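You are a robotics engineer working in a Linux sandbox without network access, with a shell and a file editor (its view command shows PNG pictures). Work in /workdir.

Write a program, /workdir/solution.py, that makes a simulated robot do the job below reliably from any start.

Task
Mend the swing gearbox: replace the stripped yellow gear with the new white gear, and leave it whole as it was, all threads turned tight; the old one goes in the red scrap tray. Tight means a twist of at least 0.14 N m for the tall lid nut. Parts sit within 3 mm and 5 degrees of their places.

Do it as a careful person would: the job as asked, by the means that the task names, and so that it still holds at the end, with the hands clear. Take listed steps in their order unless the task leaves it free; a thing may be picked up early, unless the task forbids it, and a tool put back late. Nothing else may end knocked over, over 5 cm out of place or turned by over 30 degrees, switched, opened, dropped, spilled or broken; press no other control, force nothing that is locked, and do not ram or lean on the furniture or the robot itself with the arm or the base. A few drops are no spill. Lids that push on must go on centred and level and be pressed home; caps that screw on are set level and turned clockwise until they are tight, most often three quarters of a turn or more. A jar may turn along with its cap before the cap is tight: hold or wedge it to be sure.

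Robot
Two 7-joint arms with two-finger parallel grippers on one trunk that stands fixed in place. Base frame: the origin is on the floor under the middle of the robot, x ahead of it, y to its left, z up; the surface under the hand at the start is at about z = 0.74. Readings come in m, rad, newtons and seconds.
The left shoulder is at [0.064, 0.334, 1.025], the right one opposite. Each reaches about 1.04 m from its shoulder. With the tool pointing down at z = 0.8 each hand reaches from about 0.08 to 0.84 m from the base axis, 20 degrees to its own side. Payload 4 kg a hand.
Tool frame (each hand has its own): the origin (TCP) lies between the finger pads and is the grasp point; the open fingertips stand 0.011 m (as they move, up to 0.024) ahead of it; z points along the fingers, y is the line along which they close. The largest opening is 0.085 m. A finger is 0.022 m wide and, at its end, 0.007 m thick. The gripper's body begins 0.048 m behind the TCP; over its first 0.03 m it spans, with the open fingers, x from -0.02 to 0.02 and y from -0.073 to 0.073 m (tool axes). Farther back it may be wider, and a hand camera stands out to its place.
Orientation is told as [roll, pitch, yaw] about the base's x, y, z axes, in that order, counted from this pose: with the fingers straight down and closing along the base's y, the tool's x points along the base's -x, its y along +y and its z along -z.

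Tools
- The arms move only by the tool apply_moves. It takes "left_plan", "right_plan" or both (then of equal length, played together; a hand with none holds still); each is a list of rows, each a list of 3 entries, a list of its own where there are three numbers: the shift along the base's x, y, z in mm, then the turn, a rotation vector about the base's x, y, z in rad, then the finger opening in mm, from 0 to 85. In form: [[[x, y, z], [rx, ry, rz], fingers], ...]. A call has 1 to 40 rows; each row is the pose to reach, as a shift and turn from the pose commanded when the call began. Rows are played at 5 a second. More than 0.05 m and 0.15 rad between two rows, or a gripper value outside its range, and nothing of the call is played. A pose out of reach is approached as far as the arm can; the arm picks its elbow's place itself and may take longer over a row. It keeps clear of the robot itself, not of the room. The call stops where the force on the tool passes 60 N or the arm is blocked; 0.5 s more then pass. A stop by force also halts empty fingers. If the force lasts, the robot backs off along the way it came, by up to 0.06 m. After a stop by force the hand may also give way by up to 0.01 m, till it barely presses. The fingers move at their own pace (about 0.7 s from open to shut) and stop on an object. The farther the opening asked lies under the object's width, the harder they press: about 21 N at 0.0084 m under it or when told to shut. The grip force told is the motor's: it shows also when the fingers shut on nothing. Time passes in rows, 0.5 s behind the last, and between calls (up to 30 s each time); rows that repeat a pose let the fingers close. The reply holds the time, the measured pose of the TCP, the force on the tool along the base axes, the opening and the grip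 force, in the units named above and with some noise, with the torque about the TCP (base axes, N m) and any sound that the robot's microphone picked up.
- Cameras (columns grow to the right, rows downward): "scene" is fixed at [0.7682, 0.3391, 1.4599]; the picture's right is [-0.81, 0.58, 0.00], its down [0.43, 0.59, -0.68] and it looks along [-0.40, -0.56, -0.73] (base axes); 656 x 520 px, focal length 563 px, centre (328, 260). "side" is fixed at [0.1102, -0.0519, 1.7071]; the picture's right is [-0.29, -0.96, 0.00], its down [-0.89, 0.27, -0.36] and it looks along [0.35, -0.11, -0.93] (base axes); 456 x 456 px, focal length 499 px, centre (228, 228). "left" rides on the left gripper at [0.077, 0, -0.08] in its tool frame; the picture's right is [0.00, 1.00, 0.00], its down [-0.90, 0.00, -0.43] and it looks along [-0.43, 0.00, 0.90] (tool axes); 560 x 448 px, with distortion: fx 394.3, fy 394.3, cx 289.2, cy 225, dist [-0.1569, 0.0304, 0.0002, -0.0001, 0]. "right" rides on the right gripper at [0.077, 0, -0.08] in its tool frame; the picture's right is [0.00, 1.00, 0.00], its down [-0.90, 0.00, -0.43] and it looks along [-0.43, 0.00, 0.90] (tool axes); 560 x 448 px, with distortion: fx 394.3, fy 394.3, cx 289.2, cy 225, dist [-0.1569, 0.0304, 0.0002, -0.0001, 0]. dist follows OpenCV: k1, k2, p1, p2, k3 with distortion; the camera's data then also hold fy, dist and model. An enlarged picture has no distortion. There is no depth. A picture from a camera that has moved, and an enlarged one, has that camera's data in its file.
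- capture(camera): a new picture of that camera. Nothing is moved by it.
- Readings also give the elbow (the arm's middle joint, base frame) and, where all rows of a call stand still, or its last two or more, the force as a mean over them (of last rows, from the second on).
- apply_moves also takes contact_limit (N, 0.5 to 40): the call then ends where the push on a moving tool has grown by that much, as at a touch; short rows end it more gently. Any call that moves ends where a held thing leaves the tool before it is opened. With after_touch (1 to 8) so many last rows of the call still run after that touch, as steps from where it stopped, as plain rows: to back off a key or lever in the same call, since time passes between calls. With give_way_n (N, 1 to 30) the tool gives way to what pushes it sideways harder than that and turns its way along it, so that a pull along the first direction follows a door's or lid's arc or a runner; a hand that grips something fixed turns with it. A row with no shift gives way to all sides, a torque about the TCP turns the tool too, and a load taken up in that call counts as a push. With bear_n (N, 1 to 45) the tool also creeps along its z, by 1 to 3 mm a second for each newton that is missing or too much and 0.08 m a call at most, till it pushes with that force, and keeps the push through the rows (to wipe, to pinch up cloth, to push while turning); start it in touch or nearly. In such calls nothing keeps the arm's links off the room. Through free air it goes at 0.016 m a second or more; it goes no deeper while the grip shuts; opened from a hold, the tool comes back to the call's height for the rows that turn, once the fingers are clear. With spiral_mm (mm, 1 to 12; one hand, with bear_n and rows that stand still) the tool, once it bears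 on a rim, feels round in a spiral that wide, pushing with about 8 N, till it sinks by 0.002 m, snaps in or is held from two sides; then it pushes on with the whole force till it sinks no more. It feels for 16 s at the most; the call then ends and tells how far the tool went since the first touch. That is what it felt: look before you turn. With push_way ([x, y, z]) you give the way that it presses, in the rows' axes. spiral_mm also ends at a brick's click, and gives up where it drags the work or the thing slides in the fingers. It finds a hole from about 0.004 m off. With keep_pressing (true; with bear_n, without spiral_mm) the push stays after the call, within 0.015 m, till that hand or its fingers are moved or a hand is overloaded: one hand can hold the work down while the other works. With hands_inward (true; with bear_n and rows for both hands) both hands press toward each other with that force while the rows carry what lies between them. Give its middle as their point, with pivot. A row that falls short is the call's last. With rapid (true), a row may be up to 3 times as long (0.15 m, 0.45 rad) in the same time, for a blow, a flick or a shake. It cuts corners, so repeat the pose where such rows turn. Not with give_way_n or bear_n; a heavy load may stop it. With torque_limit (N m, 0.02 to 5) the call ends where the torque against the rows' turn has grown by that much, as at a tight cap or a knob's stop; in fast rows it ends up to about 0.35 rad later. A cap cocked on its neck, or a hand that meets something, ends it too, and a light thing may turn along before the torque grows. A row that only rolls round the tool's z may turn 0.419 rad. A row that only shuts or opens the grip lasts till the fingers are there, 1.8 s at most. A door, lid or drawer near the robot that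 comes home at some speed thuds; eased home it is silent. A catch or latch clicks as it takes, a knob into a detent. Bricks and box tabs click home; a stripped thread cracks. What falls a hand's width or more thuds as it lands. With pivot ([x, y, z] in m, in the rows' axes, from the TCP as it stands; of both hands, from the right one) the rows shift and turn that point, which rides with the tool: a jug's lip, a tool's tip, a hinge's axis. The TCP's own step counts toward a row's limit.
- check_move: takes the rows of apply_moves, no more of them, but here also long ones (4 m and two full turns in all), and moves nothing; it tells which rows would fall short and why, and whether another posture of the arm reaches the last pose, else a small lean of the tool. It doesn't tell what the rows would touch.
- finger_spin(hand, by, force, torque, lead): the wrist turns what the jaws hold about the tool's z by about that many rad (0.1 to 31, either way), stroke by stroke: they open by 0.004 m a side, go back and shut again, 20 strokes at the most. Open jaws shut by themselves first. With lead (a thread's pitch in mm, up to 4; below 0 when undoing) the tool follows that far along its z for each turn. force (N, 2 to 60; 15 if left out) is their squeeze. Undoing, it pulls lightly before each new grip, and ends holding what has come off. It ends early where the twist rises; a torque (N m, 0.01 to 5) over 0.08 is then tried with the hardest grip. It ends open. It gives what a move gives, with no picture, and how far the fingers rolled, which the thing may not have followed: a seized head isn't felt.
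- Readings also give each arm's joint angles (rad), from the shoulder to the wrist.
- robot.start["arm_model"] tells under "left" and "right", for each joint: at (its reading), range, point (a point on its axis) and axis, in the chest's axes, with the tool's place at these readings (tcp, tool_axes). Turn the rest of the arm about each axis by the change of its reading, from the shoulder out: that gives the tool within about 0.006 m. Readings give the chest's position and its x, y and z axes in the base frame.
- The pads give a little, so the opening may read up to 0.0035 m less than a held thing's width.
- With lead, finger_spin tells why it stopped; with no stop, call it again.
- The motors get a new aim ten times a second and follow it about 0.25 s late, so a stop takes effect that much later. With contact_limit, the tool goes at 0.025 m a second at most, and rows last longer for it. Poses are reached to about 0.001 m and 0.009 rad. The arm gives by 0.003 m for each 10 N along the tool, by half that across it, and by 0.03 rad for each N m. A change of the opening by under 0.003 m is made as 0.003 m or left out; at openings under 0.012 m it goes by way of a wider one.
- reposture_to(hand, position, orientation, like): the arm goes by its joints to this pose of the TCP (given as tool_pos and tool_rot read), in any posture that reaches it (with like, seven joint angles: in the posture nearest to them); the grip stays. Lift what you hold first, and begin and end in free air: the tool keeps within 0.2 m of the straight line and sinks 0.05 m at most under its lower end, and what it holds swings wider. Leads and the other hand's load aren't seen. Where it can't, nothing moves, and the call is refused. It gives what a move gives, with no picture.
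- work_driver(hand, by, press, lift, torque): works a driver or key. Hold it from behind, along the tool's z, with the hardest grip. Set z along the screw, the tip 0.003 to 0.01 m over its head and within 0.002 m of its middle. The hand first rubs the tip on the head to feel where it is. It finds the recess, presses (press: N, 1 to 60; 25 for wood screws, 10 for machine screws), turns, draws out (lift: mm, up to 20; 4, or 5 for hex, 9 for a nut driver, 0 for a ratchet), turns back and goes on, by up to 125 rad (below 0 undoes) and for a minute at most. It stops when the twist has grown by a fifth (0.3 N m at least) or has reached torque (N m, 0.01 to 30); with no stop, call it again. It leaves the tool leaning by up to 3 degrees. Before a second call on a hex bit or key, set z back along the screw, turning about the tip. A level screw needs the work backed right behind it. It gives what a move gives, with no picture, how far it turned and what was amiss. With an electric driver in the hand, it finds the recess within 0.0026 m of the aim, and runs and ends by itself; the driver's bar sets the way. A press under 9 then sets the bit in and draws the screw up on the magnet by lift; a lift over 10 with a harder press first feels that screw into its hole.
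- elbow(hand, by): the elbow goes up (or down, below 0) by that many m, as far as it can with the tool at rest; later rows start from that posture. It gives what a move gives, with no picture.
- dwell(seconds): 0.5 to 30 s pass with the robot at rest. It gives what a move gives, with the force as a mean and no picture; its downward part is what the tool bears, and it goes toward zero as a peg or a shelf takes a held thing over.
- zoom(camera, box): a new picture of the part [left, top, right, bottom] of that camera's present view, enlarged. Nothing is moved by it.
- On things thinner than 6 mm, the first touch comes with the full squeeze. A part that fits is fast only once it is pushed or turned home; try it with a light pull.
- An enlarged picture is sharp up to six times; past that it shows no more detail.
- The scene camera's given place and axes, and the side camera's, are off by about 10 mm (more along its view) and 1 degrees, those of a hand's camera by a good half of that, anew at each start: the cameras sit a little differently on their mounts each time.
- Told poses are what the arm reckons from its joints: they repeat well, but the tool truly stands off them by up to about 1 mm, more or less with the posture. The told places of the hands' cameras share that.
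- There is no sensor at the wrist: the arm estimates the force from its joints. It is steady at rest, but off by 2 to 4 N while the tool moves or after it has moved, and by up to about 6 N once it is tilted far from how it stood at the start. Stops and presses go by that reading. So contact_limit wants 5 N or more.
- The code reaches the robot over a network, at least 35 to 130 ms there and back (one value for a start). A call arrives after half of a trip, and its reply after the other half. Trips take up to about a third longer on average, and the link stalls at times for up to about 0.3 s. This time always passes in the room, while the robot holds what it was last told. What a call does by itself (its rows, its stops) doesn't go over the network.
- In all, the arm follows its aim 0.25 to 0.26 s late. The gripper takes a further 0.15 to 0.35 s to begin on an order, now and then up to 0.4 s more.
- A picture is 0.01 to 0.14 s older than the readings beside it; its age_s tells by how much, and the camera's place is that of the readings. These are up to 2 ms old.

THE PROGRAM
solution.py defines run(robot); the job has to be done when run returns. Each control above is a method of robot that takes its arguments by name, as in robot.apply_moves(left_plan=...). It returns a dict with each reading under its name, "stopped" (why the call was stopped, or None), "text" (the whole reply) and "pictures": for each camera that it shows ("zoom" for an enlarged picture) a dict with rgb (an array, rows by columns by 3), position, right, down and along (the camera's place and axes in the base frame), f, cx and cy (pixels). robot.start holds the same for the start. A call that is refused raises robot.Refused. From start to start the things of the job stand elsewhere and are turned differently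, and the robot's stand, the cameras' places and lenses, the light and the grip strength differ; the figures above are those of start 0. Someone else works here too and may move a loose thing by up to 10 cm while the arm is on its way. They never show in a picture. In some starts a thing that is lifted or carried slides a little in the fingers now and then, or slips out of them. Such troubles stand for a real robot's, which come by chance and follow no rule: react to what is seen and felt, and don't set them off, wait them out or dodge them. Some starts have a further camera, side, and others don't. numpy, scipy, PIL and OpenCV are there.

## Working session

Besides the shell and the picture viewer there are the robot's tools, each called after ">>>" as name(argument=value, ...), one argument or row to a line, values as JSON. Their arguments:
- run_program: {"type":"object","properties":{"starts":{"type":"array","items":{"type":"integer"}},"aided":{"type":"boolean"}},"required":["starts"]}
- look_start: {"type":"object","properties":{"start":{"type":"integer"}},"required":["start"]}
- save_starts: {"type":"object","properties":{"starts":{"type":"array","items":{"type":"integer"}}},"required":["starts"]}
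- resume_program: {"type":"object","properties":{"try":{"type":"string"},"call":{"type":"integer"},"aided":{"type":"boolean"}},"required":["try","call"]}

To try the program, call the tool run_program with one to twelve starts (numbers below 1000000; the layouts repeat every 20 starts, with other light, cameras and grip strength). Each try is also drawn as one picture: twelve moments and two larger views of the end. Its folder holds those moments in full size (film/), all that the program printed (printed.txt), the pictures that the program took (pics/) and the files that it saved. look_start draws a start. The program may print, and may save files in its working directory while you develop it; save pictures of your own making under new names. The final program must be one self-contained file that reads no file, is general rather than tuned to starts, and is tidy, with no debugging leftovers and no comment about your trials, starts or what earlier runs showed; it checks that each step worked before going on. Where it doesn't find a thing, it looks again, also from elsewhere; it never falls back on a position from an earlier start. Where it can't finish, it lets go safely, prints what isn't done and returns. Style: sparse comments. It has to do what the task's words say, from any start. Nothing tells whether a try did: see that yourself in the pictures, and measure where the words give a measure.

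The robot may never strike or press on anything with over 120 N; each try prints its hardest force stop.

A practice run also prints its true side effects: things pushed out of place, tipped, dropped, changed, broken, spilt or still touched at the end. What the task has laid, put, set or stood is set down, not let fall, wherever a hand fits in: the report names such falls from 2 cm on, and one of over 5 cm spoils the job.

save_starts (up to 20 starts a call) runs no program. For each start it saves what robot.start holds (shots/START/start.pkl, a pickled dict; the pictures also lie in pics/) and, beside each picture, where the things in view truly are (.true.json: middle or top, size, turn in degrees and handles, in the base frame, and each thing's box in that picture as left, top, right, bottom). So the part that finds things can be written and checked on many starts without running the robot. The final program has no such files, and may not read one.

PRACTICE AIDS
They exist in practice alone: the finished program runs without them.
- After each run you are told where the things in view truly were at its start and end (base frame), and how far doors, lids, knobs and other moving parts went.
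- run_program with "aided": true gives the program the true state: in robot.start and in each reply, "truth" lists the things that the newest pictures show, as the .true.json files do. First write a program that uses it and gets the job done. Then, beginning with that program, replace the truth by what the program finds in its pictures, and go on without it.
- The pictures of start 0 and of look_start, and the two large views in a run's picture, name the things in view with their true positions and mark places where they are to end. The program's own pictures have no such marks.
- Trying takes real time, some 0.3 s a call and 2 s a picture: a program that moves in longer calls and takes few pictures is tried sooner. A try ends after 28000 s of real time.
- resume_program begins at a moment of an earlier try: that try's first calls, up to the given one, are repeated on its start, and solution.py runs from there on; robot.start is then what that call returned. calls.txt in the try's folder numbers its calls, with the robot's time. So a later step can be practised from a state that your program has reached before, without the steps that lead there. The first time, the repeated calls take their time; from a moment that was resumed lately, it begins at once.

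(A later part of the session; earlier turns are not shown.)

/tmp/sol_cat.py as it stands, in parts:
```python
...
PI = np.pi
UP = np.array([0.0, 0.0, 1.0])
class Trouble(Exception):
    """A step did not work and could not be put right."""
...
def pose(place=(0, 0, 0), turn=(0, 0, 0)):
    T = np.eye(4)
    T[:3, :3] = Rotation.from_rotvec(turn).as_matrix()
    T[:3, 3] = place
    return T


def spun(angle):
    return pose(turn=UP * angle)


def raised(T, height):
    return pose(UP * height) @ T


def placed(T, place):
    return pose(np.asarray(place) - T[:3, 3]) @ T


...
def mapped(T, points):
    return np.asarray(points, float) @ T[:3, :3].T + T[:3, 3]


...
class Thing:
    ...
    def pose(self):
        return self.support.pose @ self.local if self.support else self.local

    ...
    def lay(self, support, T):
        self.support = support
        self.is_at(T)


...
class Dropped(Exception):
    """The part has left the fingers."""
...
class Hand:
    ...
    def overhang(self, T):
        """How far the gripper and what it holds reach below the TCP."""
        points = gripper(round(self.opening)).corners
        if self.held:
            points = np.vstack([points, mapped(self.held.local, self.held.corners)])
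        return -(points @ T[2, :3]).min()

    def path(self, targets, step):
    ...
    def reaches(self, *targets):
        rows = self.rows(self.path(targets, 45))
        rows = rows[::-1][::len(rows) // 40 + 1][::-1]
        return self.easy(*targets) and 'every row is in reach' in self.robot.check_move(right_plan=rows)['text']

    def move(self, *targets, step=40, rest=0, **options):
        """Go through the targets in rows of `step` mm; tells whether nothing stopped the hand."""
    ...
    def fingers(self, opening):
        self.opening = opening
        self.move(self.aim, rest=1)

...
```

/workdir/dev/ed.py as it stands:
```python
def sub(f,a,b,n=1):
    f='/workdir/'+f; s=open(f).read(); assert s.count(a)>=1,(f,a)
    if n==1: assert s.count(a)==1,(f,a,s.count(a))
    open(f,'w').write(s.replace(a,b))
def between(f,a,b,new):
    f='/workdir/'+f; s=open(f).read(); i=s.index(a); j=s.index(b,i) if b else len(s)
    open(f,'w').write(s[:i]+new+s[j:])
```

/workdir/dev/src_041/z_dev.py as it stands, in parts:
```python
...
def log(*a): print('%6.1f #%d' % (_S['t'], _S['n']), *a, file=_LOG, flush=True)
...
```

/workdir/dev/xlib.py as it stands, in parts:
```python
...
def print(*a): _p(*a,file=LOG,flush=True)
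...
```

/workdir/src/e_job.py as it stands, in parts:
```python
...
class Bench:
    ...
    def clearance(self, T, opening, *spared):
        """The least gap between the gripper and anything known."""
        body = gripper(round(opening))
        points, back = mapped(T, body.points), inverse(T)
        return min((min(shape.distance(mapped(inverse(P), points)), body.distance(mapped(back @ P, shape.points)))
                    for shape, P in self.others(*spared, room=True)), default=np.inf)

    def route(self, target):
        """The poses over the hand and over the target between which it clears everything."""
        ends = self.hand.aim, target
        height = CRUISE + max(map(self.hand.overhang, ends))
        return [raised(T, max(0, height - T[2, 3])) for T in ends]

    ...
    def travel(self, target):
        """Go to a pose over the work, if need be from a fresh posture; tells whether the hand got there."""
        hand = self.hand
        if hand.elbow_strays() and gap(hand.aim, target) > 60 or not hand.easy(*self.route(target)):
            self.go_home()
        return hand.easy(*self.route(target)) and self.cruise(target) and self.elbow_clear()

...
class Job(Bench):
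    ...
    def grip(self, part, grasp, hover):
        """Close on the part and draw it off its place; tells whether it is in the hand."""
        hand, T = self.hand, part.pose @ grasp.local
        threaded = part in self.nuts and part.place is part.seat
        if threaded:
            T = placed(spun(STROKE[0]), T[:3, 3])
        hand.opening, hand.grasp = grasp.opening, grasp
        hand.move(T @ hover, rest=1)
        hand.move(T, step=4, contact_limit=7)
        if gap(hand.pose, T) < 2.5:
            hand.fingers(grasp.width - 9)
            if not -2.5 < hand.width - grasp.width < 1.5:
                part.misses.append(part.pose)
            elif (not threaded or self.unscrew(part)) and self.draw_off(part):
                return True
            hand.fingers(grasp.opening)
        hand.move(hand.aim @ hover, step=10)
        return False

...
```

```bash
cd /workdir; python3 - <<'E'
import sys; sys.path.insert(0,'dev')
from ed import *
sub('src/e_job.py',"hand.width - grasp.width < 1.5:","hand.width - grasp.width < 1.2:")
E
cat > dev/x_wall.py <<'E'

# ---- practice harness: lay carried parts on their side against a wall or edge
_W = dict(count={})
_put0 = Job.put
def _put(self, part, place):
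    hand = self.hand
    if 'rng' not in _W: _W['rng'] = np.random.default_rng(int(np.asarray(hand.robot.start['pictures']['scene']['rgb'], float).sum()) % 100003)
    rng = _W['rng']
    if _W['count'].get(id(part), 0) >= {'knob': 1, 'lid nut': 1, 'spring': 2}.get(part.name, 0):
        return _put0(self, part, place)
    _W['count'][id(part)] = _W['count'].get(id(part), 0) + 1
    u = rng.random()
    for tries in range(3000):
        if tries % 400 == 399: u = rng.random()
        thing, box = (self.tray, (-65, 65, -50, 50)) if u < 0.75 else (self.board, (-95, 95, -65, 65)) if u < 0.88 else (self.gearbox, (-36, 134, -72, 78))
        k = rng.integers(4); s = rng.uniform(0.15, 0.85)
        p = [(box[0], box[2] + s * (box[3] - box[2])), (box[1], box[2] + s * (box[3] - box[2])), (box[0] + s * (box[1] - box[0]), box[2]), (box[0] + s * (box[1] - box[0]), box[3])][k]
        n = thing.pose[:3, :3] @ np.array([(-1, 0, 0), (1, 0, 0), (0, -1, 0), (0, 1, 0)][k], float)
        p = mapped(thing.pose, (*p, 0))
        if thing is self.tray and n[1] < -0.5: continue
        yaw = np.arctan2(n[1], n[0]) + PI / 2 * rng.choice([-1, 1])
        pitch = {'spring': 0.95, 'knob': 0.6, 'lid nut': 0.3}[part.name]
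        T = spun(yaw) @ pose(turn=(0, pitch, 0))
        T = placed(T, p + n * 30 - mapped(T @ part.local, part.centre) * [1, 1, 0])
        keep = hand.opening; hand.opening = part.opening; T = raised(T, hand.overhang(T) + 2); hand.opening = keep
        ahead = spun(yaw)[:3, 0] * {'spring': 0, 'knob': 6, 'lid nut': 22}[part.name]
        A, B = (pose(p + ahead + n * d + UP * 27) @ spun(yaw) for d in (58, part.width + 7.5))
        if max(map(strain, (T, A, B))) < 0.92 and self.clearance(T, part.opening, part) > 1 and self.clearance(A, 0, part) > 1 and self.clearance(B, 0, part) > 1 and hand.reaches(*self.route(T), T):
            break
    else:
        return _put0(self, part, place)
    log('HARNESS left the tool', part.name, thing.name, p, n)
    self.travel(raised(T, 25)); hand.move(T, step=4)
    part.lay(self.room, part.pose); hand.held = None
    hand.fingers(part.opening); hand.move(hand.aim @ pose(UP * 45), step=8)
    hand.opening = 0
    self.travel(raised(A, 40)); hand.move(A, step=5, contact_limit=7); hand.move(B, step=2, contact_limit=7); hand.move(raised(pose(n * 4) @ hand.aim, 5), raised(pose(n * 4) @ hand.aim, 60), step=8)
    raise Dropped()
Job.put = _put
_shift0 = Job.shift
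def _shift(self, part, place):
    if part is self.old: raise Trouble('harness done')
    try: _shift0(self, part, place)
    except Trouble as t:
        log('HARNESS FAILED', part.name, t); print('FAILED', part.name, t)
        if self.hand.held: raise
Job.shift = _shift
E
dev/build.sh dev/x_wall.py
```

```text
1620 solution.py
```

>>> run_program(
  starts=[121,124,127,130,133,136],
  aided=true,
)

```text
start 121: the program ran to its end; ended at 3771 s after 1659 calls; force stops 0; side effects: none; picture: runs/042_start121/film.png
truly, at the start (base frame, m): new white gear middle [0.489, 0.003, 0.757], turned 14.0 degrees; gearbox lid middle [0.39, -0.157, 0.816], turned -90.0 degrees; tall lid nut middle [0.39, -0.108, 0.822], turned -90.0 degrees; tall lid nut middle [0.39, -0.206, 0.822], turned -90.0 degrees; blue swing knob middle [0.39, -0.15, 0.851], turned -90.0 degrees; scrap top [0.461, -0.374, 0.744], turned -56.0 degrees; table fan motor middle [0.439, -0.147, 0.795], turned -90.0 degrees; gearbox parts board middle [0.445, 0.107, 0.75], turned -115.0 degrees; red scrap tray middle [0.461, -0.374, 0.754], turned -56.0 degrees
truly, at the end (base frame, m): black crank gear middle [0.39, -0.177, 0.8], turned -90.0 degrees; new white gear middle [0.276, -0.15, 0.75], turned -115.0 degrees; clutch spring middle [0.376, 0.101, 0.758], turned 98.0 degrees; gearbox lid middle [0.444, 0.099, 0.77], turned -115.0 degrees; tall lid nut middle [0.52, 0.117, 0.772], turned 44.0 degrees; tall lid nut middle [0.434, -0.315, 0.748], turned -13.0 degrees; blue swing knob middle [0.404, 0.162, 0.764], turned 23.0 degrees; stripped yellow gear middle [0.39, -0.15, 0.802], turned -90.0 degrees; scrap top [0.469, -0.372, 0.744], turned -43.0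 degrees; table fan motor middle [0.439, -0.147, 0.795], turned -90.0 degrees; gearbox parts board middle [0.447, 0.105, 0.75], turned -115.0 degrees; red scrap tray middle [0.469, -0.372, 0.754], turned -43.0 degrees; gearbox leaflet middle [0.725, -0.2, 0.873], turned -90.0 degrees; red work shorts middle [0.437, 0.395, 0.767], its own corners (two of the hem, then the upper outer ends) [[0.48, 0.357, 0.741], [0.475, 0.484, 0.741], [0.477, 0.425, 0.753], [0.526, 0.395, 0.741]], the middle of its top edge [0.461, 0.536, 0.774], 24% lying open
FAILED lid nut the lid nut was not found
Stopped: harness done. Not done: take off the old gear, fit the new gear, fit the spring, fit the lid, fit the lid nut, fit the lid nut, fit the knob
t=3770 elbow -0.55 calls 1659

start 124: the program ran to its end; ended at 3838 s after 1906 calls; force stops 0; side effects: none; picture: runs/042_start124/film.png
truly, at the start (base frame, m): new white gear middle [0.251, 0.055, 0.757], turned 151.0 degrees; gearbox lid middle [0.39, -0.157, 0.816], turned -90.0 degrees; tall lid nut middle [0.39, -0.108, 0.822], turned -90.0 degrees; tall lid nut middle [0.39, -0.206, 0.822], turned -90.0 degrees; blue swing knob middle [0.39, -0.15, 0.851], turned -90.0 degrees; scrap top [0.349, -0.318, 0.744], turned -117.0 degrees; red scrap tray middle [0.349, -0.318, 0.754], turned -117.0 degrees; gearbox leaflet middle [0.71, -0.158, 0.873], turned -92.0 degrees; table fan motor middle [0.439, -0.147, 0.795], turned -90.0 degrees; gearbox parts board middle [0.36, 0.067, 0.75], turned -102.0 degrees
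truly, at the end (base frame, m): black crank gear middle [0.39, -0.177, 0.8], turned -90.0 degrees; new white gear middle [0.275, -0.15, 0.75], turned 92.0 degrees; clutch spring middle [0.427, -0.323, 0.746], turned -20.0 degrees; gearbox lid middle [0.357, 0.059, 0.77], turned -102.0 degrees; tall lid nut middle [0.428, 0.094, 0.772], turned 104.0 degrees; tall lid nut middle [0.41, 0.013, 0.772], turned 136.0 degrees; blue swing knob middle [0.304, 0.113, 0.764], turned -73.0 degrees; stripped yellow gear middle [0.39, -0.15, 0.802], turned -90.0 degrees; scrap top [0.351, -0.322, 0.744], turned -110.0 degrees; table fan motor middle [0.439, -0.147, 0.795], turned -90.0 degrees; red scrap tray middle [0.351, -0.322, 0.754], turned -110.0 degrees; gearbox parts board middle [0.358, 0.066, 0.75], turned -102.0 degrees; gearbox leaflet middle [0.71, -0.158, 0.873], turned -92.0 degrees; red work shorts middle [0.437, 0.395, 0.767], its own corners (two of the hem, then the upper outer ends) [[0.48, 0.357, 0.741], [0.475, 0.484, 0.741], [0.477, 0.425, 0.753], [0.526, 0.395, 0.741]], the middle of its top edge [0.461, 0.536, 0.774], 24% lying open
FAILED spring a place is out of reach
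Stopped: harness done. Not done: take off the old gear, fit the new gear, fit the spring, fit the lid, fit the lid nut, fit the lid nut, fit the knob
t=3838 elbow -0.43 calls 1906

start 127: the program ran to its end; ended at 3490 s after 1599 calls; force stops 1, the hardest at 64 N; side effects: none; picture: runs/042_start127/film.png
truly, at the start (base frame, m): new white gear middle [0.311, -0.121, 0.75], turned -99.0 degrees; gearbox lid middle [0.39, -0.157, 0.816], turned -90.0 degrees; tall lid nut middle [0.39, -0.108, 0.822], turned -90.0 degrees; tall lid nut middle [0.39, -0.206, 0.822], turned -90.0 degrees; blue swing knob middle [0.39, -0.15, 0.851], turned -90.0 degrees; scrap top [0.396, -0.326, 0.744], turned -127.0 degrees; gearbox parts board middle [0.355, 0.035, 0.75], turned -90.0 degrees; table fan motor middle [0.439, -0.147, 0.795], turned -90.0 degrees; red scrap tray middle [0.396, -0.326, 0.754], turned -127.0 degrees
truly, at the end (base frame, m): black crank gear middle [0.39, -0.177, 0.8], turned -90.0 degrees; new white gear middle [0.311, -0.121, 0.75], turned -99.0 degrees; clutch spring middle [0.292, 0.001, 0.758], turned -43.0 degrees; gearbox lid middle [0.355, 0.028, 0.77], turned -90.0 degrees; tall lid nut middle [0.417, 0.076, 0.772], turned 43.0 degrees; tall lid nut middle [0.417, -0.008, 0.772], turned 75.0 degrees; blue swing knob middle [0.293, 0.069, 0.764], turned 23.0 degrees; stripped yellow gear middle [0.39, -0.15, 0.802], turned -90.0 degrees; scrap top [0.398, -0.329, 0.744], turned -129.0 degrees; table fan motor middle [0.439, -0.147, 0.795], turned -90.0 degrees; gearbox parts board middle [0.355, 0.034, 0.75], turned -90.0 degrees; red scrap tray middle [0.398, -0.329, 0.754], turned -129.0 degrees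; gearbox leaflet middle [0.731, -0.103, 0.873], turned -92.0 degrees; red work shorts middle [0.437, 0.395, 0.767], its own corners (two of the hem, then the upper outer ends) [[0.48, 0.357, 0.741], [0.475, 0.484, 0.741], [0.478, 0.425, 0.753], [0.526, 0.395, 0.741]], the middle of its top edge [0.461, 0.536, 0.774], 24% lying open
Stopped: harness done. Not done: take off the old gear, fit the new gear, fit the spring, fit the lid, fit the lid nut, fit the lid nut, fit the knob
t=3490 elbow -0.54 calls 1599

start 130: the program ran to its end; ended at 1261 s after 606 calls; force stops 0; side effects: none; picture: runs/042_start130/film.png
truly, at the start (base frame, m): new white gear middle [0.281, 0.013, 0.762], turned -148.0 degrees; gearbox lid middle [0.39, -0.207, 0.816], turned -90.0 degrees; tall lid nut middle [0.39, -0.158, 0.822], turned -90.0 degrees; tall lid nut middle [0.39, -0.256, 0.822], turned -90.0 degrees; blue swing knob middle [0.39, -0.2, 0.851], turned -90.0 degrees; scrap top [0.359, -0.409, 0.744], turned -85.0 degrees; red scrap tray middle [0.359, -0.409, 0.754], turned -85.0 degrees; gearbox parts board middle [0.359, -0.015, 0.75], turned -106.0 degrees; table fan motor middle [0.439, -0.197, 0.795], turned -90.0 degrees; gearbox leaflet middle [0.728, -0.214, 0.873], turned -94.0 degrees
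truly, at the end (base frame, m): black crank gear middle [0.39, -0.227, 0.8], turned -90.0 degrees; new white gear middle [0.276, -0.16, 0.75], turned -159.0 degrees; clutch spring middle [0.29, -0.03, 0.758], turned -91.0 degrees; gearbox lid middle [0.357, -0.022, 0.77], turned -106.0 degrees; tall lid nut middle [0.431, 0.008, 0.772], turned 101.0 degrees; tall lid nut middle [0.407, -0.073, 0.772], turned 159.0 degrees; blue swing knob middle [0.31, 0.035, 0.764], turned 179.0 degrees; stripped yellow gear middle [0.39, -0.2, 0.802], turned -90.0 degrees; scrap top [0.365, -0.413, 0.744], turned -77.0 degrees; table fan motor middle [0.439, -0.197, 0.795], turned -90.0 degrees; gearbox parts board middle [0.359, -0.015, 0.75], turned -106.0 degrees; gearbox leaflet middle [0.728, -0.214, 0.873], turned -94.0 degrees; red scrap tray middle [0.365, -0.413, 0.754], turned -77.0 degrees; red work shorts middle [0.437, 0.345, 0.767], its own corners (two of the hem, then the upper outer ends) [[0.48, 0.307, 0.741], [0.475, 0.434, 0.741], [0.477, 0.375, 0.753], [0.526, 0.345, 0.741]], the middle of its top edge [0.461, 0.486, 0.774], 24% lying open
Stopped: harness done. Not done: take off the old gear, fit the new gear, fit the spring, fit the lid, fit the lid nut, fit the lid nut, fit the knob
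t=1261 elbow -0.45 calls 606

start 133: the program ran to its end; ended at 5045 s after 2403 calls; force stops 0; side effects: none; picture: runs/042_start133/film.png
truly, at the start (base frame, m): new white gear middle [0.35, 0.063, 0.762], turned 58.0 degrees; gearbox lid middle [0.39, -0.157, 0.816], turned -90.0 degrees; tall lid nut middle [0.39, -0.108, 0.822], turned -90.0 degrees; tall lid nut middle [0.39, -0.206, 0.822], turned -90.0 degrees; blue swing knob middle [0.39, -0.15, 0.851], turned -90.0 degrees; scrap top [0.498, -0.37, 0.744], turned -100.0 degrees; table fan motor middle [0.439, -0.147, 0.795], turned -90.0 degrees; gearbox leaflet middle [0.723, -0.171, 0.873], turned -98.0 degrees; gearbox parts board middle [0.335, 0.08, 0.75], turned -123.0 degrees; red scrap tray middle [0.498, -0.37, 0.754], turned -100.0 degrees
truly, at the end (base frame, m): black crank gear middle [0.39, -0.177, 0.8], turned -90.0 degrees; new white gear middle [0.275, -0.15, 0.75], turned 55.0 degrees; clutch spring middle [0.355, -0.31, 0.746], turned -8.0 degrees; gearbox lid middle [0.332, 0.074, 0.77], turned -123.0 degrees; tall lid nut middle [0.411, 0.082, 0.772], turned 67.0 degrees; tall lid nut middle [0.366, 0.011, 0.772], turned -52.0 degrees; blue swing knob middle [0.302, 0.142, 0.764], turned 39.0 degrees; stripped yellow gear middle [0.39, -0.15, 0.802], turned -90.0 degrees; scrap top [0.496, -0.37, 0.744], turned -103.0 degrees; table fan motor middle [0.439, -0.147, 0.795], turned -90.0 degrees; gearbox parts board middle [0.336, 0.08, 0.75], turned -123.0 degrees; gearbox leaflet middle [0.723, -0.171, 0.873], turned -98.0 degrees; red scrap tray middle [0.496, -0.37, 0.754], turned -103.0 degrees; red work shorts middle [0.437, 0.395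, 0.767], its own corners (two of the hem, then the upper outer ends) [[0.48, 0.357, 0.741], [0.475, 0.484, 0.741], [0.477, 0.425, 0.753], [0.526, 0.395, 0.741]], the middle of its top edge [0.461, 0.536, 0.774], 24% lying open
FAILED spring a place is out of reach
Stopped: harness done. Not done: take off the old gear, fit the new gear, fit the spring, fit the lid, fit the lid nut, fit the lid nut, fit the knob
t=5045 elbow -0.48 calls 2403

start 136: the program ran to its end; ended at 2729 s after 1291 calls; force stops 0; side effects: none; picture: runs/042_start136/film.png
truly, at the start (base frame, m): new white gear middle [0.405, 0.055, 0.762], turned -49.0 degrees; gearbox lid middle [0.39, -0.157, 0.816], turned -90.0 degrees; tall lid nut middle [0.39, -0.108, 0.822], turned -90.0 degrees; tall lid nut middle [0.39, -0.206, 0.822], turned -90.0 degrees; blue swing knob middle [0.39, -0.15, 0.851], turned -90.0 degrees; scrap top [0.413, -0.321, 0.744], turned -108.0 degrees; gearbox leaflet middle [0.65, -0.065, 0.873], turned -90.0 degrees; red scrap tray middle [0.413, -0.321, 0.754], turned -108.0 degrees; table fan motor middle [0.439, -0.147, 0.795], turned -90.0 degrees; gearbox parts board middle [0.359, 0.085, 0.75], turned -102.0 degrees
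truly, at the end (base frame, m): black crank gear middle [0.39, -0.177, 0.8], turned -90.0 degrees; new white gear middle [0.275, -0.15, 0.75], turned -60.0 degrees; gearbox lid middle [0.357, 0.073, 0.77], turned -103.0 degrees; tall lid nut middle [0.428, 0.108, 0.772], turned 12.0 degrees; tall lid nut middle [0.41, 0.026, 0.772], turned 105.0 degrees; blue swing knob middle [0.305, 0.127, 0.764], turned -18.0 degrees; stripped yellow gear middle [0.39, -0.15, 0.802], turned -90.0 degrees; scrap top [0.412, -0.324, 0.744], turned -102.0 degrees; table fan motor middle [0.439, -0.147, 0.795], turned -90.0 degrees; gearbox leaflet middle [0.659, -0.04, 0.873], turned -90.0 degrees; red scrap tray middle [0.412, -0.324, 0.754], turned -102.0 degrees; gearbox parts board middle [0.358, 0.081, 0.75], turned -103.0 degrees; red work shorts middle [0.437, 0.395, 0.767], its own corners (two of the hem, then the upper outer ends) [[0.48, 0.357, 0.741], [0.475, 0.484, 0.741], [0.478, 0.425, 0.753], [0.526, 0.395, 0.741]], the middle of its top edge [0.461, 0.536, 0.774], 24% lying open
FAILED spring a place is out of reach
Stopped: harness done. Not done: take off the old gear, fit the new gear, fit the spring, fit the lid, fit the lid nut, fit the lid nut, fit the knob
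t=2729 elbow -0.44 calls 1291
```

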